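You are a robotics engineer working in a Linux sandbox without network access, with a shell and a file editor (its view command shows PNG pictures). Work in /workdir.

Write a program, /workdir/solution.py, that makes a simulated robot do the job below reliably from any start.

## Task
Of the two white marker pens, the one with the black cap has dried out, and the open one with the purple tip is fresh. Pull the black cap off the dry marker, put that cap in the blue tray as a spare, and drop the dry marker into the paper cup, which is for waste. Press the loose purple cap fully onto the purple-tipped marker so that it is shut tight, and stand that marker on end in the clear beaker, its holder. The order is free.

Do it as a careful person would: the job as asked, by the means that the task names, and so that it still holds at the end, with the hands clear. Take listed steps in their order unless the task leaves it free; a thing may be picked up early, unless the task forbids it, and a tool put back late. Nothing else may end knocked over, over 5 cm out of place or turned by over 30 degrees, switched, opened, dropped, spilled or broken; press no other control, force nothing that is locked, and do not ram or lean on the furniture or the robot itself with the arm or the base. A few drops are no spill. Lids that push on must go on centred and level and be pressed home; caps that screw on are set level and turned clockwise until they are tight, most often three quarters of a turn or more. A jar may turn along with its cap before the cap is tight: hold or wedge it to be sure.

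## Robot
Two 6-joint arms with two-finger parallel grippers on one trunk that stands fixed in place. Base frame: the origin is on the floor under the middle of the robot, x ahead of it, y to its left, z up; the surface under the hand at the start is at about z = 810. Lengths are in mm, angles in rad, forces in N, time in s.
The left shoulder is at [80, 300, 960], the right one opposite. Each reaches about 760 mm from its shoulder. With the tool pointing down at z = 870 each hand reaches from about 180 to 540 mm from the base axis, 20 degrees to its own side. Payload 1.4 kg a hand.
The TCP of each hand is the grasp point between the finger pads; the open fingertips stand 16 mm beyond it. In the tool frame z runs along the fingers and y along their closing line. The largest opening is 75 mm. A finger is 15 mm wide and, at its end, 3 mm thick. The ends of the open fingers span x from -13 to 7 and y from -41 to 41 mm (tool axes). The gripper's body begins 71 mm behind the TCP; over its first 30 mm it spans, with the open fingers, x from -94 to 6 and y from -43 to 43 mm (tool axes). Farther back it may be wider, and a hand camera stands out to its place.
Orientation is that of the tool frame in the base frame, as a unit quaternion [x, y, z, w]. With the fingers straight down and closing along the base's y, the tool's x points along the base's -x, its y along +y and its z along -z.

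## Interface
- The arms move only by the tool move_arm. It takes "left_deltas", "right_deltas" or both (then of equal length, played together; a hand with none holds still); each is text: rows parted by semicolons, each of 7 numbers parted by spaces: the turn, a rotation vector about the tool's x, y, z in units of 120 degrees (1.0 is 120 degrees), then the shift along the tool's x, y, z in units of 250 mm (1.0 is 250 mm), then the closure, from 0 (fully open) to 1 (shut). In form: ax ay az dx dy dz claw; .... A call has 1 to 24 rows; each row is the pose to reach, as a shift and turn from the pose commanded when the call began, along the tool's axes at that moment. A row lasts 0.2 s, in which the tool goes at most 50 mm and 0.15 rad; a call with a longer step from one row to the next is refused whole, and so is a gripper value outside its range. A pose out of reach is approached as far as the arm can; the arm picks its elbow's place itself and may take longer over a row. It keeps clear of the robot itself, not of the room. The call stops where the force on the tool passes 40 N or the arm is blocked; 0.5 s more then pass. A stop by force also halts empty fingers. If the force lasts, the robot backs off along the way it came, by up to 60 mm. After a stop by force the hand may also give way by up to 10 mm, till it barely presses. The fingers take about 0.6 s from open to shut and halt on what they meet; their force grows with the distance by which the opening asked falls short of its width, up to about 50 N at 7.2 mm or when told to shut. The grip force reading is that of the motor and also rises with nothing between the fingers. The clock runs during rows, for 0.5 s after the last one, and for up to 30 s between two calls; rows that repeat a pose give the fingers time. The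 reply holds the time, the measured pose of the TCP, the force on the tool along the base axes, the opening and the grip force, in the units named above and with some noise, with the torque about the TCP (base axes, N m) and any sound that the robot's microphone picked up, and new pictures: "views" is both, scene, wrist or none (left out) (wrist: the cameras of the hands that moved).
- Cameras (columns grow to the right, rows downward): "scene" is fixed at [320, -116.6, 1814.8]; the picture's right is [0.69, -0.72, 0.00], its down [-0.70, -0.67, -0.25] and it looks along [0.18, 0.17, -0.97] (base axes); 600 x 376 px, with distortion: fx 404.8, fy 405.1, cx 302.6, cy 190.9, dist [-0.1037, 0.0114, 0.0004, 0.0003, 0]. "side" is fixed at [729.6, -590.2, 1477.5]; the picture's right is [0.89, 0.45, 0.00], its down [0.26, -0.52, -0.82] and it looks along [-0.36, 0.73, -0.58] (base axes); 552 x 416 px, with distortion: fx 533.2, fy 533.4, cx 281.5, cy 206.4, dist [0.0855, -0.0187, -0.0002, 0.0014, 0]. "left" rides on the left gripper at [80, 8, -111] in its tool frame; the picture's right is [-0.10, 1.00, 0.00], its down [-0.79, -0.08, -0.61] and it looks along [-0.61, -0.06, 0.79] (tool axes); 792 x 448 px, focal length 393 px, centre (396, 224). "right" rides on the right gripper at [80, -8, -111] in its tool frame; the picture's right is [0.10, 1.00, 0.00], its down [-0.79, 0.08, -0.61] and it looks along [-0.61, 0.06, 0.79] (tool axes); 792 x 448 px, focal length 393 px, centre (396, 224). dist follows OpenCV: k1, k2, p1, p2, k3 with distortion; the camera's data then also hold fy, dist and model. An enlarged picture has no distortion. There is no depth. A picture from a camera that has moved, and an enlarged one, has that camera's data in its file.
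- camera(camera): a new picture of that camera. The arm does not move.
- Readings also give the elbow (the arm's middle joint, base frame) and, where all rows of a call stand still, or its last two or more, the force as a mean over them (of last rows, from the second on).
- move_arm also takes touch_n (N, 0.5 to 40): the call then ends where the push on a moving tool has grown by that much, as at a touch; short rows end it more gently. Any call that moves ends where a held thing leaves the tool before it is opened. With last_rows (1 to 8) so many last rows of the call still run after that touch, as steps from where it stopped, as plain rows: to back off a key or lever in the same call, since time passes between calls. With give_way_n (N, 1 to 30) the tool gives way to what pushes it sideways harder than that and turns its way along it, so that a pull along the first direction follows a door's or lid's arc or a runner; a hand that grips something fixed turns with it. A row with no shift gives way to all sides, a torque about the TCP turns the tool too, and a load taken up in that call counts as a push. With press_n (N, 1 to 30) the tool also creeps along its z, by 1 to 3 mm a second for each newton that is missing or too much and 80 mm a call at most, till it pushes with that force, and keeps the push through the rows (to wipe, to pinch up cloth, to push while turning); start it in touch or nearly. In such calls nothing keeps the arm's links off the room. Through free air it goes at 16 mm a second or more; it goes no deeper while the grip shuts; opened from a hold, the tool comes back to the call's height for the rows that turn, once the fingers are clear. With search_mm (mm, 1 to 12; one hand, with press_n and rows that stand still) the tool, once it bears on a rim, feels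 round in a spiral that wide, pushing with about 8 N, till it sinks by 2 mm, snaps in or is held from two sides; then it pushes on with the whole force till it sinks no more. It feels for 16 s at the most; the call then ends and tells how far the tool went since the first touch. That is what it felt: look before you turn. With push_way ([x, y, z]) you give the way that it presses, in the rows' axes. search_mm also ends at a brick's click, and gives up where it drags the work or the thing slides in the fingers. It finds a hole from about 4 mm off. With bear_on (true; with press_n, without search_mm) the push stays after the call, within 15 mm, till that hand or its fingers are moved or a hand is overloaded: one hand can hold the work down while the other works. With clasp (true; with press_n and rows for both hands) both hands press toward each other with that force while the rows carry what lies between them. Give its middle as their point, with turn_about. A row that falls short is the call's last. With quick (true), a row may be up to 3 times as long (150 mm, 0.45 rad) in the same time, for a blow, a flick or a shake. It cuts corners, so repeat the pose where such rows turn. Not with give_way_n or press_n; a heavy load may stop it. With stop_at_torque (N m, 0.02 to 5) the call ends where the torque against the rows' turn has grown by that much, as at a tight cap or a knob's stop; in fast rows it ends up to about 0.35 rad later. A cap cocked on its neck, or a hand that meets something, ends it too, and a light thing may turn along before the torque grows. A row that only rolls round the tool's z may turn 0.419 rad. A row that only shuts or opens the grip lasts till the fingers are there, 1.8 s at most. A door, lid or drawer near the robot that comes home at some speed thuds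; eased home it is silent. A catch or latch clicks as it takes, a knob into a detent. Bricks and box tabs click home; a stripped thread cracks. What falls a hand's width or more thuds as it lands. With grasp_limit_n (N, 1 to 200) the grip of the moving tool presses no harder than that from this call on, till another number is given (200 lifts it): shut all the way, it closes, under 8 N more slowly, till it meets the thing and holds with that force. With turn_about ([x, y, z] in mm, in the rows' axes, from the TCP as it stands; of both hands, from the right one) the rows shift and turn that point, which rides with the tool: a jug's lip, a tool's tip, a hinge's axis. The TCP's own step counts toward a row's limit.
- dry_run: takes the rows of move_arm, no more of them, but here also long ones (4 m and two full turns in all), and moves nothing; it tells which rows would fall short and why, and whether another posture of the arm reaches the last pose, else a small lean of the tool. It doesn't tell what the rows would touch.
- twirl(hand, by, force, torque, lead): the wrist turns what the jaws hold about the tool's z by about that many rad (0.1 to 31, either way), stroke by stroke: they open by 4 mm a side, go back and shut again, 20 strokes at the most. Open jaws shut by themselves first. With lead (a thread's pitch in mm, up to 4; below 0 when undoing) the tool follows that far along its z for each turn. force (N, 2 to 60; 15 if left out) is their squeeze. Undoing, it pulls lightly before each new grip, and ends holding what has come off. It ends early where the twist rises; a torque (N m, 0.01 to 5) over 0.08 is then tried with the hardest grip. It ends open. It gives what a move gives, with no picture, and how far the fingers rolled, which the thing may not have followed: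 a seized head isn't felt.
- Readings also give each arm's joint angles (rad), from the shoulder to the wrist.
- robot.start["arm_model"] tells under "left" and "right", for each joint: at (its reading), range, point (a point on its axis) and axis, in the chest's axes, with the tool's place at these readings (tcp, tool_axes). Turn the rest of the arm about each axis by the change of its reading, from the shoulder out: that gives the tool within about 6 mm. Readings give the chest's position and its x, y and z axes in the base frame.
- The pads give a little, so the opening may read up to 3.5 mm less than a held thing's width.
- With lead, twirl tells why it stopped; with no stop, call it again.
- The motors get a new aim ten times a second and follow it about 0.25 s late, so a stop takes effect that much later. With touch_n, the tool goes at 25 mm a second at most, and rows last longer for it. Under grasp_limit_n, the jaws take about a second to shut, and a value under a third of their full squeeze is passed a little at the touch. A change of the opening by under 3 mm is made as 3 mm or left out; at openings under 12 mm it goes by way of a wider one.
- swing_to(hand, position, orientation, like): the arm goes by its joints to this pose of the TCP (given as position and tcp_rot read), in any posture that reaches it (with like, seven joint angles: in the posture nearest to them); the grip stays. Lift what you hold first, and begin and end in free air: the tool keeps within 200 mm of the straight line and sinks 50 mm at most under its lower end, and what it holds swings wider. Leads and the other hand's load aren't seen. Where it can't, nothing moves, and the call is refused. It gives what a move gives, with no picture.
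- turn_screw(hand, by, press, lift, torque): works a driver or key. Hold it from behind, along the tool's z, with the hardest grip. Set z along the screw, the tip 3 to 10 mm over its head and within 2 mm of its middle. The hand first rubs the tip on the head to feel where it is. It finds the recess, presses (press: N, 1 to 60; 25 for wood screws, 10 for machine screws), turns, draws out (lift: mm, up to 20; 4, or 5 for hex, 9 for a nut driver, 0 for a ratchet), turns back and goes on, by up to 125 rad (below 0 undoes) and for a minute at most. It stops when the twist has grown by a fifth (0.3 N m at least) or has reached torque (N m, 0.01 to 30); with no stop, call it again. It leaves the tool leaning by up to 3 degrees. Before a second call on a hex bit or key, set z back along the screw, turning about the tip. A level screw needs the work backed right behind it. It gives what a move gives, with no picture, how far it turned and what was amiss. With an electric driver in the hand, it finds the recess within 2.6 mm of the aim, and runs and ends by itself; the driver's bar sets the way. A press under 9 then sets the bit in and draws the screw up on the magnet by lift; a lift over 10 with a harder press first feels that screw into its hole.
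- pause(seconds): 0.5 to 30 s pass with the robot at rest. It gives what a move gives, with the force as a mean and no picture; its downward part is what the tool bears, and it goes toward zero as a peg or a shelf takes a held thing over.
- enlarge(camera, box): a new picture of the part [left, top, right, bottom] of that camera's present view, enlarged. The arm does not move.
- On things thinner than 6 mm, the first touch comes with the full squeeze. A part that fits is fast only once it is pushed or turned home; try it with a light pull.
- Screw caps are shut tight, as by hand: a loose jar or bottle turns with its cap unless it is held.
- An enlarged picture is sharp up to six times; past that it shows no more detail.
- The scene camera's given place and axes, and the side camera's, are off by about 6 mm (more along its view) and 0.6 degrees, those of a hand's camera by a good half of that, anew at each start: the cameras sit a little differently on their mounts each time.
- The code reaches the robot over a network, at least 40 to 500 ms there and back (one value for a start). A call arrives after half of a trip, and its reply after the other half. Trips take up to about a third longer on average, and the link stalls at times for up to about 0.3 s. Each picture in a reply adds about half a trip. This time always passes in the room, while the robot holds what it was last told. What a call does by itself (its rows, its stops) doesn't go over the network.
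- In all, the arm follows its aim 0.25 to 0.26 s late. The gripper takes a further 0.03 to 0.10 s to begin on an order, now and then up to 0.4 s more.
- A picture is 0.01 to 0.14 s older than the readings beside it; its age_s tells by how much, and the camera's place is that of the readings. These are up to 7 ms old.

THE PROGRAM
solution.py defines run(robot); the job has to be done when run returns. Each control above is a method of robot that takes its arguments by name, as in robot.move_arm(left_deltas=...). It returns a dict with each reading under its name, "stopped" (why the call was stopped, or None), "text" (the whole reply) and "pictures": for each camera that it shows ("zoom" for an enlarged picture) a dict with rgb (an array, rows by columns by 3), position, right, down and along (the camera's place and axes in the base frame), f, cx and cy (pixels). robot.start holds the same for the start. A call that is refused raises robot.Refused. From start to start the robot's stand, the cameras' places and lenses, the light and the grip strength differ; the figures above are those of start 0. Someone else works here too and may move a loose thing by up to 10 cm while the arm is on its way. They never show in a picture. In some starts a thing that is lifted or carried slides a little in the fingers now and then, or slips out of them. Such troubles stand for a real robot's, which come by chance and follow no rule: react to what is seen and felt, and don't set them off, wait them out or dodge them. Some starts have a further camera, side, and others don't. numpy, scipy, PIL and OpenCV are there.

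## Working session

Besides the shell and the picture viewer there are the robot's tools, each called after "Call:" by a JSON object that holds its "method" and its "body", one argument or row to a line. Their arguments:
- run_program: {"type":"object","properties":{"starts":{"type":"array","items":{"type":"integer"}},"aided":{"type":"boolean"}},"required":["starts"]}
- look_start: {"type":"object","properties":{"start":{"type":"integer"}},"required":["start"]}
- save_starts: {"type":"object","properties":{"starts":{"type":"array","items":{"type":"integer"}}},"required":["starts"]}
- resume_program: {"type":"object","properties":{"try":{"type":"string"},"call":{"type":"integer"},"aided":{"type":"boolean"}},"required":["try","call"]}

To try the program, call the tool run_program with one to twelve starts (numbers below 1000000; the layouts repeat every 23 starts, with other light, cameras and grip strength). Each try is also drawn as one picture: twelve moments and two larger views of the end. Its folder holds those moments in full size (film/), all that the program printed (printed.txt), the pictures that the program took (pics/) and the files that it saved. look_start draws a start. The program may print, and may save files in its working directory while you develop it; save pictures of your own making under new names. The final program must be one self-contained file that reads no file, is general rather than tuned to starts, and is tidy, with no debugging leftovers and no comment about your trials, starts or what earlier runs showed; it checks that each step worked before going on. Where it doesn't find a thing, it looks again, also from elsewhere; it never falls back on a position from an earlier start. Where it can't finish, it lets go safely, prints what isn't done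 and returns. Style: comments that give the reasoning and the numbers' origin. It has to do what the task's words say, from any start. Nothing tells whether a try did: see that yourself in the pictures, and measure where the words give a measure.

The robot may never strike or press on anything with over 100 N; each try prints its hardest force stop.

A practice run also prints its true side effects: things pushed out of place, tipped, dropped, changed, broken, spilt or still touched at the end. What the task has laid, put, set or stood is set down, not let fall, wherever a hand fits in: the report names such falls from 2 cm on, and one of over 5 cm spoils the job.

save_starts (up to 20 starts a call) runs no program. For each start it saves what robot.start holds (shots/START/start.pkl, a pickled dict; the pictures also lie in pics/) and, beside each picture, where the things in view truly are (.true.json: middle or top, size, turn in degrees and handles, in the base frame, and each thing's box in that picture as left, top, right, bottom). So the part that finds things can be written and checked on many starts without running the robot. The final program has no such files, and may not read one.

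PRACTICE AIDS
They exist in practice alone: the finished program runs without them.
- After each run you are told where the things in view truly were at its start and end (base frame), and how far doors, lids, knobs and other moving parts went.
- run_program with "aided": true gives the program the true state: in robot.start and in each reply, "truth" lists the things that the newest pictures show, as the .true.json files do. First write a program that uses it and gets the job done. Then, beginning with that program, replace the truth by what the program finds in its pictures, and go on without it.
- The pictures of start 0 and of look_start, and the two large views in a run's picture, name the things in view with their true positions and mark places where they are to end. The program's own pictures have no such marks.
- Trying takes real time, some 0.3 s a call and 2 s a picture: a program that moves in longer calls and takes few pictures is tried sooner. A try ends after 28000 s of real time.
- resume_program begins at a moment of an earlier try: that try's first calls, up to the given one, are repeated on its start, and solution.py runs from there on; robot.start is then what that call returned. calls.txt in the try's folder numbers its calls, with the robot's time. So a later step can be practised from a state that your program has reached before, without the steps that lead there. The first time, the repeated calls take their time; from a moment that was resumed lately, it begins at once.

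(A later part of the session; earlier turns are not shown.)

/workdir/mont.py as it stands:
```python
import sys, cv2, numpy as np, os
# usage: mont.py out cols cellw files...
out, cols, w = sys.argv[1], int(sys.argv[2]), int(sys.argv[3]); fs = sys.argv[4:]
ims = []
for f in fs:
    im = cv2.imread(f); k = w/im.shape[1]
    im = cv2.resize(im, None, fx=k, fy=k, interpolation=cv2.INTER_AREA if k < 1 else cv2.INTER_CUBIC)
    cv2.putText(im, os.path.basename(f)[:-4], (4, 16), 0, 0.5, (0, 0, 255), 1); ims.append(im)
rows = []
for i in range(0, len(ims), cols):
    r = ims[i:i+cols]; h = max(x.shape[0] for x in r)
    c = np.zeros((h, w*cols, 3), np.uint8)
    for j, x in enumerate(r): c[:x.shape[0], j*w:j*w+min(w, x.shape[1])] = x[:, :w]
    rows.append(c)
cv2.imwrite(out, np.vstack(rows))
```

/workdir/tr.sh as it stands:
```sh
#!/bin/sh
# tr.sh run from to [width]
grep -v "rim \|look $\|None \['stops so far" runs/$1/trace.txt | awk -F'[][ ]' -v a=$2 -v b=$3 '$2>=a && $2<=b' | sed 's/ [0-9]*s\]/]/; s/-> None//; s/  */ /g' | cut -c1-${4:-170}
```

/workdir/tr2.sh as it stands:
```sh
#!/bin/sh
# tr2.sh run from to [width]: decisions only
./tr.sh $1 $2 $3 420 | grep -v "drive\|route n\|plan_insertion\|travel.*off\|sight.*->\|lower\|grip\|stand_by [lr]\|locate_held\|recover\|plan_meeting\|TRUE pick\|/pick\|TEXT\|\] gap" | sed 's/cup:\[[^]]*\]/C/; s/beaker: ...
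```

Call:
{"method": "run_program", "body": {
  "starts": [124,79,44,71,58,117,76,99]
}}

```text
start 124: the program ran to its end; ended at 495 s after 266 calls; force stops 0; side effects: none; picture: runs/039_start124/film.png
truly, at the start (base frame, mm): marker middle [470.0, 161.0, 819.0], turned 0.0 degrees; paper cup middle [620.0, 110.0, 866.0], turned 0.0 degrees; marker middle [500.0, -89.0, 819.0], turned 0.0 degrees; beaker middle [560.0, -170.0, 875.0], turned 0.0 degrees; parts tray middle [550.0, 430.0, 845.0], turned 90.0 degrees; marker cap middle [470.0, 108.0, 819.0], turned 0.0 degrees; experiment module middle [590.0, -390.0, 860.0], turned 0.0 degrees; marker cap middle [460.0, 70.0, 831.0], turned 0.0 degrees; first desk right drawer middle [542.0, -230.0, 691.0], slid to 0.0 (shut 0.0, open 320.0); first desk left drawer middle [542.0, 370.0, 691.0], slid to 0.0 (shut 0.0, open 320.0); first power console direct voltage knob middle [751.0, -280.0, 930.0], turned to 0.0 degrees (shut 0.0, open 240.0); first power console voltage knob middle [751.0, 330.0, 925.0], turned to -0.0 degrees (shut 0.0, open 228.0); first power console direct current switch middle [755.0, -180.0, 910.0], turned to -7.0 degrees (shut -7.0, open 7.0); first power console start button middle [755.0, 522.0, 890.0], slid to -0.0 (shut 0.0, open 3.0)
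truly, at the end (base frame, mm): marker middle [631.0, 123.0, 872.0], turned -42.0 degrees; paper cup middle [620.0, 109.0, 866.0], turned 0.0 degrees; marker middle [565.0, -159.0, 873.0], turned -90.0 degrees; beaker middle [560.0, -170.0, 875.0], turned 0.0 degrees; marker cap middle [539.0, 427.0, 823.0], turned 90.0 degrees; parts tray middle [550.0, 430.0, 845.0], turned 90.0 degrees; fuse holder middle [459.0, -347.0, 680.0], turned -90.0 degrees; experiment module middle [590.0, -390.0, 860.0], turned 0.0 degrees
truly, parts that move: first desk right drawer slides from 0 (shut) to 320 (open) mm: 0 at the start, 0 to 0 on the way, 0 at the end; first desk left drawer slides from 0 (shut) to 320 (open) mm: 0 at the start, 0 to 0 on the way, 0 at the end; first power console direct voltage knob turns from 0 (shut) to 240 (open) degrees: 0 at the start, 0 to 0 on the way, 0 at the end; first power console voltage knob turns from 0 (shut) to 228 (open) degrees: -0 at the start, -0 to -0 on the way, -0 at the end; first power console direct current switch turns from -7 (shut) to 7 (open) degrees: -7 at the start, -7 to -7 on the way, -7 at the end; first power console start button slides from 0 (shut) to 3 (open) mm: -0 at the start, -0 to -0 on the way, -0 at the end; first reverse contactor plunger slides from 0 (shut) to 5 (open) mm: -0 at the start, -0 to -0 on the way, -0 at the end; first contactor module reverse button slides from 0 (shut) to 3 (open) mm: -0 at the start, -0 to -0 on the way, -0 at the end
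[266] The purple marker is in the beaker.
[266] The black cap is in the tray.
[266] The black marker is in the cup.

start 79: the program ran to its end; ended at 450 s after 271 calls; force stops 0; side effects: none; picture: runs/039_start79/film.png
truly, at the start (base frame, mm): marker middle [420.0, 111.0, 819.0], turned 0.0 degrees; paper cup middle [570.0, 60.0, 866.0], turned 0.0 degrees; marker middle [450.0, -139.0, 819.0], turned 0.0 degrees; beaker middle [510.0, -220.0, 875.0], turned 0.0 degrees; parts tray middle [500.0, 380.0, 845.0], turned 90.0 degrees; first desk right drawer middle [492.0, -280.0, 691.0], slid to 0.0 (shut 0.0, open 320.0); first desk left drawer middle [492.0, 320.0, 691.0], slid to 0.0 (shut 0.0, open 320.0); experiment module middle [540.0, -440.0, 860.0], turned 0.0 degrees; marker cap middle [420.0, 58.0, 819.0], turned 0.0 degrees; marker cap middle [410.0, 20.0, 831.0], turned 0.0 degrees; first power console voltage knob middle [701.0, 280.0, 925.0], turned to -0.0 degrees (shut 0.0, open 228.0); first power console direct voltage knob middle [701.0, -330.0, 930.0], turned to 0.0 degrees (shut 0.0, open 240.0); first power console direct current switch middle [705.0, -230.0, 910.0], turned to -7.0 degrees (shut -7.0, open 7.0); first power console start button middle [705.0, 472.0, 890.0], slid to -0.0 (shut 0.0, open 3.0)
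truly, at the end (base frame, mm): marker middle [571.0, 60.0, 867.0], turned -39.0 degrees; paper cup middle [569.0, 58.0, 866.0], turned 0.0 degrees; marker middle [514.0, -221.0, 873.0], turned -90.0 degrees; beaker middle [510.0, -220.0, 875.0], turned 0.0 degrees; parts tray middle [500.0, 380.0, 845.0], turned 90.0 degrees; marker cap middle [506.0, 386.0, 823.0], turned 90.0 degrees; fuse holder middle [409.0, -397.0, 680.0], turned -90.0 degrees; experiment module middle [540.0, -440.0, 860.0], turned 0.0 degrees; marker cap middle [514.0, -221.0, 926.0], turned -52.0 degrees
truly, parts that move: first desk right drawer slides from 0 (shut) to 320 (open) mm: 0 at the start, 0 to 0 on the way, 0 at the end; first desk left drawer slides from 0 (shut) to 320 (open) mm: 0 at the start, 0 to 0 on the way, 0 at the end; first power console voltage knob turns from 0 (shut) to 228 (open) degrees: -0 at the start, -0 to -0 on the way, -0 at the end; first power console direct voltage knob turns from 0 (shut) to 240 (open) degrees: 0 at the start, 0 to 0 on the way, 0 at the end; first power console direct current switch turns from -7 (shut) to 7 (open) degrees: -7 at the start, -7 to -7 on the way, -7 at the end; first power console start button slides from 0 (shut) to 3 (open) mm: -0 at the start, -0 to -0 on the way, -0 at the end; first reverse contactor plunger slides from 0 (shut) to 5 (open) mm: -0 at the start, -0 to -0 on the way, -0 at the end; first power console stop button slides from 0 (shut) to 3 (open) mm: -0 at the start, -0 to -0 on the way, -0 at the end
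[271] The purple marker is in the beaker.
[271] The black cap is in the tray.
[271] The black marker is in the cup.

start 44: the program ran to its end; ended at 584 s after 281 calls; force stops 0; side effects: none; picture: runs/039_start44/film.png
truly, at the start (base frame, mm): marker middle [420.0, 161.0, 819.0], turned 0.0 degrees; paper cup middle [570.0, 110.0, 866.0], turned 0.0 degrees; marker middle [450.0, -89.0, 819.0], turned 0.0 degrees; beaker middle [510.0, -170.0, 875.0], turned 0.0 degrees; experiment module middle [540.0, -390.0, 860.0], turned 0.0 degrees; first desk right drawer middle [492.0, -230.0, 691.0], slid to 0.0 (shut 0.0, open 320.0); marker cap middle [420.0, 108.0, 819.0], turned 0.0 degrees; parts tray middle [500.0, 430.0, 845.0], turned 90.0 degrees; marker cap middle [410.0, 70.0, 831.0], turned 0.0 degrees; first desk left drawer middle [492.0, 370.0, 691.0], slid to 0.0 (shut 0.0, open 320.0); first power console direct voltage knob middle [701.0, -280.0, 930.0], turned to 0.0 degrees (shut 0.0, open 240.0); first power console direct current switch middle [705.0, -180.0, 910.0], turned to -7.0 degrees (shut -7.0, open 7.0); first power console voltage knob middle [701.0, 330.0, 925.0], turned to -0.0 degrees (shut 0.0, open 228.0)
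truly, at the end (base frame, mm): marker middle [571.0, 110.0, 867.0], turned -38.0 degrees; paper cup middle [569.0, 108.0, 866.0], turned 0.0 degrees; marker middle [514.0, -167.0, 873.0], turned -132.0 degrees; beaker middle [510.0, -170.0, 875.0], turned 0.0 degrees; parts tray middle [500.0, 430.0, 845.0], turned 90.0 degrees; marker cap middle [501.0, 424.0, 823.0], turned 180.0 degrees; experiment module middle [540.0, -390.0, 860.0], turned 0.0 degrees; fuse holder middle [409.0, -347.0, 680.0], turned -90.0 degrees; first desk left drawer middle [492.0, 370.0, 691.0], slid to 0.0 (shut 0.0, open 320.0)
truly, parts that move: first desk right drawer slides from 0 (shut) to 320 (open) mm: 0 at the start, 0 to 0 on the way, 0 at the end; first desk left drawer slides from 0 (shut) to 320 (open) mm: 0 at the start, 0 to 0 on the way, 0 at the end; first power console direct voltage knob turns from 0 (shut) to 240 (open) degrees: 0 at the start, 0 to 0 on the way, 0 at the end; first power console direct current switch turns from -7 (shut) to 7 (open) degrees: -7 at the start, -7 to -7 on the way, -7 at the end; first power console voltage knob turns from 0 (shut) to 228 (open) degrees: -0 at the start, -0 to -0 on the way, -0 at the end; first voltmeter input switch turns from -7 (shut) to 7 (open) degrees: -7 at the start, -7 to -7 on the way, -7 at the end; first power console start button slides from 0 (shut) to 3 (open) mm: -0 at the start, -0 to -0 on the way, -0 at the end; first power console stop button slides from 0 (shut) to 3 (open) mm: -0 at the start, -0 to -0 on the way, -0 at the end
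[281] The purple marker is in the beaker.
[281] The black cap is in the tray.
[281] The black marker is in the cup.

start 71: the program ran to its end; ended at 468 s after 264 calls; force stops 0; side effects: none; picture: runs/039_start71/film.png
truly, at the start (base frame, mm): marker middle [420.0, 161.0, 819.0], turned 0.0 degrees; paper cup middle [570.0, 110.0, 866.0], turned 0.0 degrees; marker middle [450.0, -89.0, 819.0], turned 0.0 degrees; beaker middle [510.0, -170.0, 875.0], turned 0.0 degrees; experiment module middle [540.0, -390.0, 860.0], turned 0.0 degrees; first desk right drawer middle [492.0, -230.0, 691.0], slid to 0.0 (shut 0.0, open 320.0); marker cap middle [420.0, 108.0, 819.0], turned 0.0 degrees; parts tray middle [500.0, 430.0, 845.0], turned 90.0 degrees; marker cap middle [410.0, 70.0, 831.0], turned 0.0 degrees; first desk left drawer middle [492.0, 370.0, 691.0], slid to 0.0 (shut 0.0, open 320.0); first power console direct voltage knob middle [701.0, -280.0, 930.0], turned to 0.0 degrees (shut 0.0, open 240.0); first power console direct current switch middle [705.0, -180.0, 910.0], turned to -7.0 degrees (shut -7.0, open 7.0); first power console voltage knob middle [701.0, 330.0, 925.0], turned to -0.0 degrees (shut 0.0, open 228.0)
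truly, at the end (base frame, mm): marker middle [580.0, 122.0, 872.0], turned -22.0 degrees; paper cup middle [569.0, 110.0, 866.0], turned 0.0 degrees; marker middle [511.0, -171.0, 873.0], turned 9.0 degrees; beaker middle [510.0, -170.0, 875.0], turned 0.0 degrees; parts tray middle [500.0, 430.0, 845.0], turned 90.0 degrees; marker cap middle [497.0, 436.0, 823.0], turned 89.0 degrees; experiment module middle [540.0, -390.0, 860.0], turned 0.0 degrees; first desk left drawer middle [492.0, 370.0, 691.0], slid to 0.0 (shut 0.0, open 320.0)
truly, parts that move: first desk right drawer slides from 0 (shut) to 320 (open) mm: 0 at the start, 0 to 0 on the way, 0 at the end; first desk left drawer slides from 0 (shut) to 320 (open) mm: 0 at the start, 0 to 0 on the way, 0 at the end; first power console direct voltage knob turns from 0 (shut) to 240 (open) degrees: 0 at the start, 0 to 0 on the way, 0 at the end; first power console direct current switch turns from -7 (shut) to 7 (open) degrees: -7 at the start, -7 to -7 on the way, -7 at the end; first power console voltage knob turns from 0 (shut) to 228 (open) degrees: -0 at the start, -0 to -0 on the way, -0 at the end; first power console start button slides from 0 (shut) to 3 (open) mm: -0 at the start, -0 to -0 on the way, -0 at the end; first power console stop button slides from 0 (shut) to 3 (open) mm: -0 at the start, -0 to -0 on the way, -0 at the end; first power console emergency stop button slides from 0 (shut) to 8 (open) mm: 0 at the start, 0 to 0 on the way, 0 at the end
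[264] The purple marker is in the beaker.
[264] The black cap is in the tray.
[264] The black marker is in the cup.

start 58: the program ran to its end; ended at 436 s after 274 calls; force stops 0; side effects: none; picture: runs/039_start58/film.png
truly, at the start (base frame, mm): marker middle [470.0, 161.0, 819.0], turned 0.0 degrees; paper cup middle [620.0, 110.0, 866.0], turned 0.0 degrees; marker middle [500.0, -89.0, 819.0], turned 0.0 degrees; beaker middle [560.0, -170.0, 875.0], turned 0.0 degrees; parts tray middle [550.0, 430.0, 845.0], turned 90.0 degrees; experiment module middle [590.0, -390.0, 860.0], turned 0.0 degrees; marker cap middle [470.0, 108.0, 819.0], turned 0.0 degrees; marker cap middle [460.0, 70.0, 831.0], turned 0.0 degrees; first desk left drawer middle [542.0, 370.0, 691.0], slid to 0.0 (shut 0.0, open 320.0); first desk right drawer middle [542.0, -230.0, 691.0], slid to 0.0 (shut 0.0, open 320.0); first power console voltage knob middle [751.0, 330.0, 925.0], turned to -0.0 degrees (shut 0.0, open 228.0); first power console direct voltage knob middle [751.0, -280.0, 930.0], turned to 0.0 degrees (shut 0.0, open 240.0); first power console direct current switch middle [755.0, -180.0, 910.0], turned to -7.0 degrees (shut -7.0, open 7.0); first power console start button middle [755.0, 522.0, 890.0], slid to -0.0 (shut 0.0, open 3.0)
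truly, at the end (base frame, mm): marker middle [619.0, 107.0, 867.0], turned -40.0 degrees; paper cup middle [620.0, 111.0, 866.0], turned 0.0 degrees; marker middle [565.0, -166.0, 873.0], turned 2.0 degrees; beaker middle [560.0, -170.0, 875.0], turned 0.0 degrees; marker cap middle [524.0, 425.0, 823.0], turned 90.0 degrees; parts tray middle [550.0, 430.0, 845.0], turned 90.0 degrees; fuse holder middle [459.0, -347.0, 680.0], turned -90.0 degrees
truly, parts that move: first desk left drawer slides from 0 (shut) to 320 (open) mm: 0 at the start, 0 to 0 on the way, 0 at the end; first desk right drawer slides from 0 (shut) to 320 (open) mm: 0 at the start, 0 to 0 on the way, 0 at the end; first power console voltage knob turns from 0 (shut) to 228 (open) degrees: -0 at the start, -0 to -0 on the way, -0 at the end; first power console direct voltage knob turns from 0 (shut) to 240 (open) degrees: 0 at the start, 0 to 0 on the way, 0 at the end; first power console direct current switch turns from -7 (shut) to 7 (open) degrees: -7 at the start, -7 to -7 on the way, -7 at the end; first power console start button slides from 0 (shut) to 3 (open) mm: -0 at the start, -0 to -0 on the way, -0 at the end; first contactor module stop button slides from 0 (shut) to 3 (open) mm: -0 at the start, -0 to -0 on the way, -0 at the end; first reverse contactor plunger slides from 0 (shut) to 5 (open) mm: -0 at the start, -0 to -0 on the way, -0 at the end
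[274] The purple marker is in the beaker.
[274] The black cap is in the tray.
[274] The black marker is in the cup.

start 117: the program ran to its end; ended at 466 s after 293 calls; force stops 0; side effects: water beaker was pushed out of place; picture: runs/039_start117/film.png
truly, at the start (base frame, mm): marker middle [420.0, 161.0, 819.0], turned 0.0 degrees; paper cup middle [570.0, 110.0, 866.0], turned 0.0 degrees; marker middle [450.0, -89.0, 819.0], turned 0.0 degrees; beaker middle [510.0, -170.0, 875.0], turned 0.0 degrees; experiment module middle [540.0, -390.0, 860.0], turned 0.0 degrees; first desk right drawer middle [492.0, -230.0, 691.0], slid to 0.0 (shut 0.0, open 320.0); marker cap middle [420.0, 108.0, 819.0], turned 0.0 degrees; parts tray middle [500.0, 430.0, 845.0], turned 90.0 degrees; marker cap middle [410.0, 70.0, 831.0], turned 0.0 degrees; first desk left drawer middle [492.0, 370.0, 691.0], slid to 0.0 (shut 0.0, open 320.0); first power console direct voltage knob middle [701.0, -280.0, 930.0], turned to 0.0 degrees (shut 0.0, open 240.0); first power console direct current switch middle [705.0, -180.0, 910.0], turned to -7.0 degrees (shut -7.0, open 7.0); first power console voltage knob middle [701.0, 330.0, 925.0], turned to -0.0 degrees (shut 0.0, open 228.0)
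truly, at the end (base frame, mm): marker middle [580.0, 125.0, 872.0], turned -58.0 degrees; paper cup middle [570.0, 110.0, 866.0], turned 0.0 degrees; marker middle [490.0, -252.0, 872.0], turned -83.0 degrees; beaker middle [484.0, -240.0, 875.0], turned 34.0 degrees; parts tray middle [500.0, 430.0, 845.0], turned 90.0 degrees; marker cap middle [502.0, 430.0, 823.0], turned 180.0 degrees; experiment module middle [544.0, -431.0, 860.0], turned 3.0 degrees; marker cap middle [495.0, -270.0, 921.0], turned -36.0 degrees; first desk left drawer middle [492.0, 370.0, 691.0], slid to 0.0 (shut 0.0, open 320.0)
truly, parts that move: first desk right drawer slides from 0 (shut) to 320 (open) mm: 0 at the start, 0 to 0 on the way, 0 at the end; first desk left drawer slides from 0 (shut) to 320 (open) mm: 0 at the start, 0 to 0 on the way, 0 at the end; first power console direct voltage knob turns from 0 (shut) to 240 (open) degrees: 0 at the start, 0 to 0 on the way, 0 at the end; first power console direct current switch turns from -7 (shut) to 7 (open) degrees: -7 at the start, -7 to -7 on the way, -7 at the end; first power console voltage knob turns from 0 (shut) to 228 (open) degrees: -0 at the start, -0 to -0 on the way, -0 at the end; first voltmeter input switch turns from -7 (shut) to 7 (open) degrees: -7 at the start, -7 to -7 on the way, -7 at the end; first power console start button slides from 0 (shut) to 3 (open) mm: -0 at the start, -0 to -0 on the way, -0 at the end; first reverse contactor plunger slides from 0 (shut) to 5 (open) mm: -0 at the start, -0 to -0 on the way, -0 at the end
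[293] The purple marker is in the beaker.
[293] The black cap is in the tray.
[293] The black marker is in the cup.

start 76: the program ran to its end; ended at 814 s after 428 calls; force stops 0; side effects: none; picture: runs/039_start76/film.png
truly, at the start (base frame, mm): marker middle [420.0, 111.0, 819.0], turned 0.0 degrees; paper cup middle [570.0, 60.0, 866.0], turned 0.0 degrees; marker middle [450.0, -139.0, 819.0], turned 0.0 degrees; beaker middle [510.0, -220.0, 875.0], turned 0.0 degrees; parts tray middle [500.0, 380.0, 845.0], turned 90.0 degrees; first desk right drawer middle [492.0, -280.0, 691.0], slid to 0.0 (shut 0.0, open 320.0); first desk left drawer middle [492.0, 320.0, 691.0], slid to 0.0 (shut 0.0, open 320.0); experiment module middle [540.0, -440.0, 860.0], turned 0.0 degrees; marker cap middle [420.0, 58.0, 819.0], turned 0.0 degrees; marker cap middle [410.0, 20.0, 831.0], turned 0.0 degrees; first power console direct voltage knob middle [701.0, -330.0, 930.0], turned to 0.0 degrees (shut 0.0, open 240.0); first power console voltage knob middle [701.0, 280.0, 925.0], turned to -0.0 degrees (shut 0.0, open 228.0); first power console direct current switch middle [705.0, -230.0, 910.0], turned to -7.0 degrees (shut -7.0, open 7.0); first power console start button middle [705.0, 472.0, 890.0], slid to -0.0 (shut 0.0, open 3.0)
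truly, at the end (base frame, mm): marker middle [566.0, 77.0, 872.0], turned -15.0 degrees; paper cup middle [570.0, 59.0, 866.0], turned 0.0 degrees; marker middle [520.0, -212.0, 873.0], turned -35.0 degrees; beaker middle [510.0, -220.0, 875.0], turned 0.0 degrees; parts tray middle [499.0, 380.0, 845.0], turned 90.0 degrees; marker cap middle [496.0, 379.0, 823.0], turned 179.0 degrees; experiment module middle [540.0, -440.0, 860.0], turned 0.0 degrees; fuse holder middle [409.0, -397.0, 680.0], turned -90.0 degrees
truly, parts that move: first desk right drawer slides from 0 (shut) to 320 (open) mm: 0 at the start, 0 to 0 on the way, 0 at the end; first desk left drawer slides from 0 (shut) to 320 (open) mm: 0 at the start, 0 to 0 on the way, 0 at the end; first power console direct voltage knob turns from 0 (shut) to 240 (open) degrees: 0 at the start, 0 to 0 on the way, 0 at the end; first power console voltage knob turns from 0 (shut) to 228 (open) degrees: -0 at the start, -0 to -0 on the way, -0 at the end; first power console direct current switch turns from -7 (shut) to 7 (open) degrees: -7 at the start, -7 to -7 on the way, -7 at the end; first power console start button slides from 0 (shut) to 3 (open) mm: -0 at the start, -0 to -0 on the way, -0 at the end; first reverse contactor plunger slides from 0 (shut) to 5 (open) mm: -0 at the start, -0 to -0 on the way, -0 at the end; first contactor module stop button slides from 0 (shut) to 3 (open) mm: -0 at the start, -0 to -0 on the way, -0 at the end
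[292] Setback: the black marker is no longer where it was
[308] Setback: the black marker is no longer where it was
[324] Setback: the black marker is no longer where it was
[340] Setback: the black marker is no longer where it was
[356] Setback: the black marker is no longer where it was
[428] Setback: not found: black marker
[428] The purple marker is in the beaker.
[428] The black cap is in the tray.
[428] NOT DONE: the black marker is not seen in the cup.

start 99: the program ran to its end; ended at 473 s after 286 calls; force stops 0; side effects: none; picture: runs/039_start99/film.png
truly, at the start (base frame, mm): marker middle [420.0, 111.0, 819.0], turned 0.0 degrees; paper cup middle [570.0, 60.0, 866.0], turned 0.0 degrees; marker middle [450.0, -139.0, 819.0], turned 0.0 degrees; beaker middle [510.0, -220.0, 875.0], turned 0.0 degrees; parts tray middle [500.0, 380.0, 845.0], turned 90.0 degrees; first desk right drawer middle [492.0, -280.0, 691.0], slid to 0.0 (shut 0.0, open 320.0); first desk left drawer middle [492.0, 320.0, 691.0], slid to 0.0 (shut 0.0, open 320.0); experiment module middle [540.0, -440.0, 860.0], turned 0.0 degrees; marker cap middle [420.0, 58.0, 819.0], turned 0.0 degrees; marker cap middle [410.0, 20.0, 831.0], turned 0.0 degrees; first power console direct voltage knob middle [701.0, -330.0, 930.0], turned to 0.0 degrees (shut 0.0, open 240.0); first power console voltage knob middle [701.0, 280.0, 925.0], turned to -0.0 degrees (shut 0.0, open 228.0); first power console direct current switch middle [705.0, -230.0, 910.0], turned to -7.0 degrees (shut -7.0, open 7.0); first power console start button middle [705.0, 472.0, 890.0], slid to -0.0 (shut 0.0, open 3.0)
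truly, at the end (base frame, mm): marker middle [578.0, 74.0, 872.0], turned -36.0 degrees; paper cup middle [570.0, 59.0, 866.0], turned 0.0 degrees; marker middle [509.0, -218.0, 873.0], turned -67.0 degrees; beaker middle [510.0, -220.0, 875.0], turned 0.0 degrees; parts tray middle [500.0, 380.0, 845.0], turned 90.0 degrees; marker cap middle [499.0, 383.0, 823.0], turned 89.0 degrees; experiment module middle [540.0, -440.0, 860.0], turned 0.0 degrees; fuse holder middle [409.0, -397.0, 680.0], turned -90.0 degrees; marker cap middle [509.0, -218.0, 926.0], turned -43.0 degrees
truly, parts that move: first desk right drawer slides from 0 (shut) to 320 (open) mm: 0 at the start, 0 to 0 on the way, 0 at the end; first desk left drawer slides from 0 (shut) to 320 (open) mm: 0 at the start, 0 to 0 on the way, 0 at the end; first power console direct voltage knob turns from 0 (shut) to 240 (open) degrees: 0 at the start, 0 to 0 on the way, 0 at the end; first power console voltage knob turns from 0 (shut) to 228 (open) degrees: -0 at the start, -0 to -0 on the way, -0 at the end; first power console direct current switch turns from -7 (shut) to 7 (open) degrees: -7 at the start, -7 to -7 on the way, -7 at the end; first power console start button slides from 0 (shut) to 3 (open) mm: -0 at the start, -0 to -0 on the way, -0 at the end; first reverse contactor plunger slides from 0 (shut) to 5 (open) mm: -0 at the start, -0 to -0 on the way, -0 at the end; first contactor module stop button slides from 0 (shut) to 3 (open) mm: -0 at the start, -0 to -0 on the way, -0 at the end
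[286] The purple marker is in the beaker.
[286] The black cap is in the tray.
[286] The black marker is in the cup.
```

```bash
cd /workdir && ./tr2.sh 039_start117 44 300 210 | grep -v "edges_within\|find_tray" | head -50
```

```text
[46] solve n=42 rms 0.82 max 2.6 [-0.5 0.3 0.7 -1.3 -0.3 0.2 -1.2 6. 6.7] [ 0.4 0.1 0.6 -0. -0.6 0.2 3.8 -1.8 2.7] fit#32
[46] solve n=43 rms 0.83 max 2.6 [-0.5 0.3 0.7 -1.3 -0.3 0.2 -1.2 5.9 6.8] [ 0.4 -0.1 0.6 -0.1 -0.6 0. 3.6 -1.6 1.8] fit#32
[54] /look C B T black marker+ [419 131 819 ] [ 0. -1. -0.] purple marker [ 450 -120 819 ] [ 0. -1. 0.] purple cap [409 70 810 ] [-0. 0. 1.] fit#35
[54] pick purple cap [409 70 810 ] [-0. 0. 1.] grasp(right turn 240 lean 30 s 22 o 42)
[68] /look black marker+ [419 131 819 ] [ 0. -1. -0.] purple marker [ 450 -120 819 ] [ 0. -1. 0.] C B T fit#37
[68] pick purple marker [ 450 -120 819 ] [ 0. -1. 0.] grasp(left turn 180 lean 38 s -68 o 42)
[90] /look black marker+ [419 131 819 ] [ 0. -1. -0.] C B T fit#39
[90] bring_together left right
[93] shut False
[95] measure gap 63 aside [-3.81 -0.37 0.97] angle 1.5 fit#40
[103] measure gap 36 aside [1.61 0.46 0.88] angle 7.4 fit#42
[111] measure gap 20 aside [-0.51 -0.43 -1.46] angle 7.9 fit#44
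[122] enter 0.00 -> True 
[131] holds -> True 
[137] hand_over left right
[141] /look black marker+ [419 131 819 ] [ 0. -1. -0.] B T C fit#45
[141] deliver right [12: T[ 479 -193 1087] z[ 0.62 0.09 -0.78] x[-0.77 0.25 -0.58] .. T[ 500 -168 950] z[ 0.48 -0.08 -0.87] x[-0.86 0.14 -0.48]]
[141] plan_vantage left .. [2: [0.14 0.96 0.22] .. [-0.14 -0.96 -0.22]] 330 -> T[ 449 62 1130] z[ 0.26 -0.82 -0.51] x[ 0.34 0.57 -0.75] 
[145] confirm right beaker
[167] occupied beaker scene -> True 
[167] /look C B T black marker+ [419 130 819 ] [ 0. -1. -0.] fit#50
[167] pick black marker+ [419 130 819 ] [ 0. -1. -0.] grasp(left turn 180 lean 0 s 24 o 42)
[187] /look C B T fit#52
[187] take_barrel left -1
[198] uncap 
[204] pull -> True 
[218] /look T C B fit#54
[218] plan_laying left black cap [24 -0. 8.] [-1. 0. 0.] [3: [501 436 880 ] .. [463 424 880 ]] 813 tray -> [7: T[501 436 834] z[ 0. 0.21 -0.98] x[-0. -0.98 -0.21] .. T[482 429 834] z[ 0.1 -0.18 -0.98] x[-0.49 0
[218] deliver left [2: T[501 436 929] z[ 0. 0.21 -0.98] x[-0. -0.98 -0.21] .. T[501 436 834] z[ 0. 0.21 -0.98] x[-0. -0.98 -0.21]]
[221] tray_unmoved scene -> True 
[222] tray_unmoved left -> True 
[237] occupied tray scene -> True 
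[242] /look C B T fit#55
[242] deliver right [11: T[ 567 109 1045] z[ 0.71 0.49 -0.5 ] x[-0.41 -0.29 -0.87] .. T[567 109 935] z[ 0.71 0.49 -0.5 ] x[-0.41 -0.29 -0.87]]
[242] plan_vantage left .. [2: [-0.57 0.82 0. ] .. [ 0.57 -0.82 -0. ]] 330 -> T[ 365 304 1110] z[ 0.54 -0.75 -0.39] x[-0.84 -0.5 -0.21] 
[247] confirm right cup
[273] occupied cup scene -> True 
[273] /look C B T fit#62
[291] occupied cup scene -> True 
[292] occupied beaker scene -> True 
[293] occupied tray scene -> True 
[293] /look C B T fit#75
[293] PRINT The purple marker is in the beaker.
[293] PRINT The black cap is in the tray.
[293] PRINT The black marker is in the cup.
```

View /workdir/runs/039_start117/film.png

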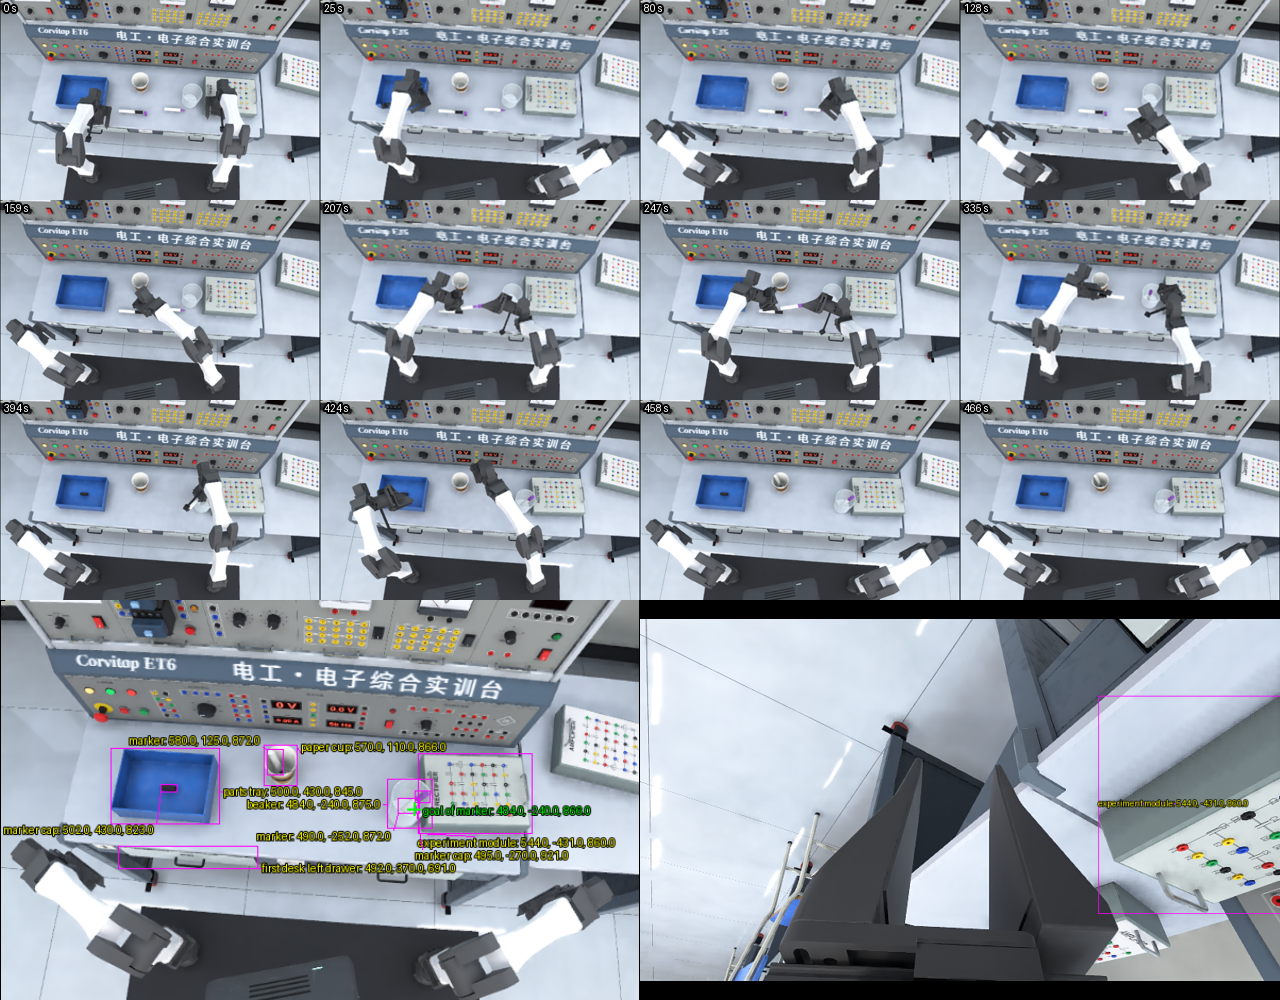

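```bash
cd /workdir && ./tr.sh 039_start117 187 243 230 | grep -v "plan_\|drive" | head -44; grep "rim 50" runs/039_start117/trace.txt | awk '{print}' | tail -9; sed -n '200,243p' runs/039_start117/calls.txt | cut -c1-60 | awk 'NR%4==0'
```

```text
[187] find_tray position:[ 26.62 -26.44 2132.21] right:[ 0.07 -1. 0.01] down:[-0.94 -0.08 -0.33] along:[ 0.33 0.01 -0.94] f:463.70 cx:302.60 cy:190.90 fy:464.00 dist:[-0.1 0.01 0. 0. 0. ] model:radial age_s:0.10 rgb:.. -> [502. 43
[187] /look cup:[571. 111. 922.] beaker:[ 511. -170. 940.] tray:[502. 436. 880.] [129. 92.] fit#52
[187] take_barrel left -1
[187] route n 49 from [415. 154. 879.] to [452. 40. 995.] xmin 394 zmax 995
[191] travel left T[458.4 87.6 988.4] z[ 0.13 -0.32 -0.94] x[-0.15 -0.94 0.3 ] off 2.2
[193] travel right T[ 435.8 -51.1 1026.4] z[ 0.93 0.32 -0.2 ] x[-0.36 0.9 -0.24] off 1.8
[198] grip right 0 17.0 [ 438.18 -5.25 1011.9 ]
[198] uncap 
[204] TEXT None ['heard: pop']
[204] pull -> True 
[208] stand_by left
[208] route n 39 from [467. 149. 949.] to [476. 348. 953.] xmin 467 zmax 953
[210] travel left T[471.4 350. 960. ] z[ 0.71 -0.29 -0.64] x[-0.59 0.25 -0.77] off 0.6
[210] stand_by right
[210] route n 37 from [ 480. -25. 1030.] to [ 451. -181. 932.] xmin 451 zmax 1030
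[214] travel right T[ 471.4 -200. 960. ] z[ 0.13 -0.12 -0.98] x[-0.72 0.68 -0.17] off 4.1
[218] /look tray:[502. 436. 880.] [129. 92.] cup:[570. 111. 922.] beaker:[736. 94. 940.] fit#54
[218] deliver left [2: T[501.5 436.8 929.6] z[ 0. 0.21 -0.98] x[-0. -0.98 -0.21] .. T[501.5 436.8 834.6] z[ 0. 0.21 -0.98] x[-0. -0.98 -0.21]]
[218] stand_by right
[218] route n 32 from [476. 348. 953.] to [501. 436. 921.] xmin 476 zmax 953
[220] travel left T[501.5 436.8 929.6] z[ 0. 0.21 -0.98] x[-0. -0.98 -0.21] off 1.4
[221] tray_unmoved scene -> True 
[222] tray_unmoved left -> True 
[229] lower left 22 [501.79 437.71 835.13] lag [-0.42 -0.28 6.48] F [4. 1.3 5.5]
[230] grip left 32.00 31.7 [501.98 437.11 835.14]
[232] travel left T[178.7 513.8 975. ] z[ 0.09 0.15 -0.98] x[-0.49 -0.85 -0.17] off 0.8
[232] stand_by left
[234] find_tray position:[ 26.62 -26.44 2132.21] right:[ 0.07 -1. 0.01] down:[-0.94 -0.08 -0.33] along:[ 0.33 0.01 -0.94] f:463.70 cx:302.60 cy:190.90 fy:464.00 dist:[-0.1 0.01 0. 0. 0. ] model:radial age_s:0.09 rgb:.. -> [502. 43
[237] occupied tray scene -> True 
[237] stand_by right
[237] route n 38 from [ 449. -208. 920.] to [ 389. -353. 921.] xmin 380 zmax 936
[239] travel right T[ 391.4 -350. 960. ] z[ 0.5 0.58 -0.64] x[-0.42 -0.48 -0.77] off 0.3
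[242] find_tray position:[ 26.62 -26.44 2132.21] right:[ 0.07 -1. 0.01] down:[-0.94 -0.08 -0.33] along:[ 0.33 0.01 -0.94] f:463.70 cx:302.60 cy:190.90 fy:464.00 dist:[-0.1 0.01 0. 0. 0. ] model:radial age_s:0.09 rgb:.. -> [502. 43
[242] /look cup:[570. 111. 922.] beaker:[ 485. -240. 940.] tray:[502. 434. 880.] [ 91. 130.] fit#55
[242] deliver right [11: T[ 567.3 109.2 1045.4] z[ 0.71 0.49 -0.5 ] x[-0.41 -0.29 -0.87] .. T[567.3 109.2 935.4] z[ 0.71 0.49 -0.5 ] x[-0.41 -0.29 -0.87]]
[243] travel left T[ 365.7 304. 1110.1] z[ 0.54 -0.75 -0.39] x[-0.84 -0.5 -0.21] off 0.9
[243] route n 33 from [ 389. -353. 921.] to [ 570. 111. 1006.] xmin 378 zmax 1006
[90 276s]       rim 50.0 [ 513. -169.  940.] clarity 0.51 warmth 0.03
[147 442s]       rim 50.0 [ 510. -169.  940.] clarity 0.49 warmth 0.01
[162 483s]       rim 50.0 [ 511. -170.  940.] clarity 0.58 warmth 0.01
[172 504s]       rim 50.0 [ 511. -171.  940.] clarity 0.59 warmth 0.01
[187 523s]       rim 50.0 [ 511. -170.  940.] clarity 0.59 warmth 0.01
[218 641s]       rim 50.0 [736.  94. 940.] clarity 0.33 warmth -0.01
[242 726s]       rim 50.0 [ 485. -240.  940.] clarity 0.62 warmth -0.02
[266 796s]       rim 50.0 [ 485. -240.  940.] clarity 0.62 warmth -0.02
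[276 810s]       rim 50.0 [ 485. -240.  940.] clarity 0.62 warmth -0.02
203 345.5 s move_arm
207 346.9 s camera
211 362.7 s move_arm
215 367.9 s camera
219 374.3 s move_arm
223 378.7 s move_arm
227 382.5 s move_arm
231 388.3 s move_arm
235 394.1 s camera
239 404.2 s move_arm
243 410.8 s move_arm
```

```bash
cd /workdir && ./tr2.sh 039_start76 255 330 200 | grep -v "find_tray" | head -16;  ./tr2.sh 039_start76 356 430 160 | grep "edges_within\|occupied cup scene" | head -4; grep edges_within runs/039_start76/trace.txt | head -2; n=$(grep "/look" runs/039_start76/trace.txt | awk -F'[[ ]' '$2>270' | head -1 | sed 's/.*fit#//'); echo $n; python mont.py v/m.png 4 300 $(for i in $(seq $((n-3)) $n); do printf "runs/039_start76/fit%03d.png " $i; done)
```

```text
[261] occupied tray scene -> True 
[261] /look C B T fit#68
[261] deliver right [11: T[ 564 60 1045] z[ 0.35 0.79 -0.5 ] x[-0.2 -0.46 -0.87] .. T[564 60 935] z[ 0.35 0.79 -0.5 ] x[-0.2 -0.46 -0.87]]
[261] plan_vantage left .. [2: [-0.92 0.4 0. ] .. [ 0.92 -0.4 -0. ]] 330 -> T[ 369 271 1093] z[ 0.51 -0.77 -0.39] x[-0.84 -0.35 -0.41] 
[265] confirm right cup
[284] /look C B T black marker+ [311 122 819 ] [ 0. -1. 0.] fit#72
[284] pick black marker+ [311 122 819 ] [ 0. -1. 0.] grasp(left turn 180 lean 0 s 24 o 42)
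[291] sight left black marker+ [311 122 819 ] [ 0. -1. 0.] !! the black marker is no longer where it was
[292] PRINT Setback: the black marker is no longer where it was
[301] /look C B T black marker+ [311 122 819 ] [ 0. -1. 0.] fit#76
[301] pick black marker+ [311 122 819 ] [ 0. -1. 0.] grasp(left turn 180 lean -10 s 24 o 42)
[307] sight left black marker+ [311 122 819 ] [ 0. -1. 0.] !! the black marker is no longer where it was
[308] PRINT Setback: the black marker is no longer where it was
[317] /look C B T black marker+ [311 122 819 ] [ 0. -1. 0.] fit#80
[317] pick black marker+ [311 122 819 ] [ 0. -1. 0.] grasp(left turn 180 lean 10 s 24 o 42)
[323] sight left black marker+ [311 122 819 ] [ 0. -1. 0.] !! the black marker is no longer where it was
[7 15s]     edges_within [565.  67. 922.] -> 134 
[9 17s]     edges_within [ 506. -210.  940.] -> 30 
72
```

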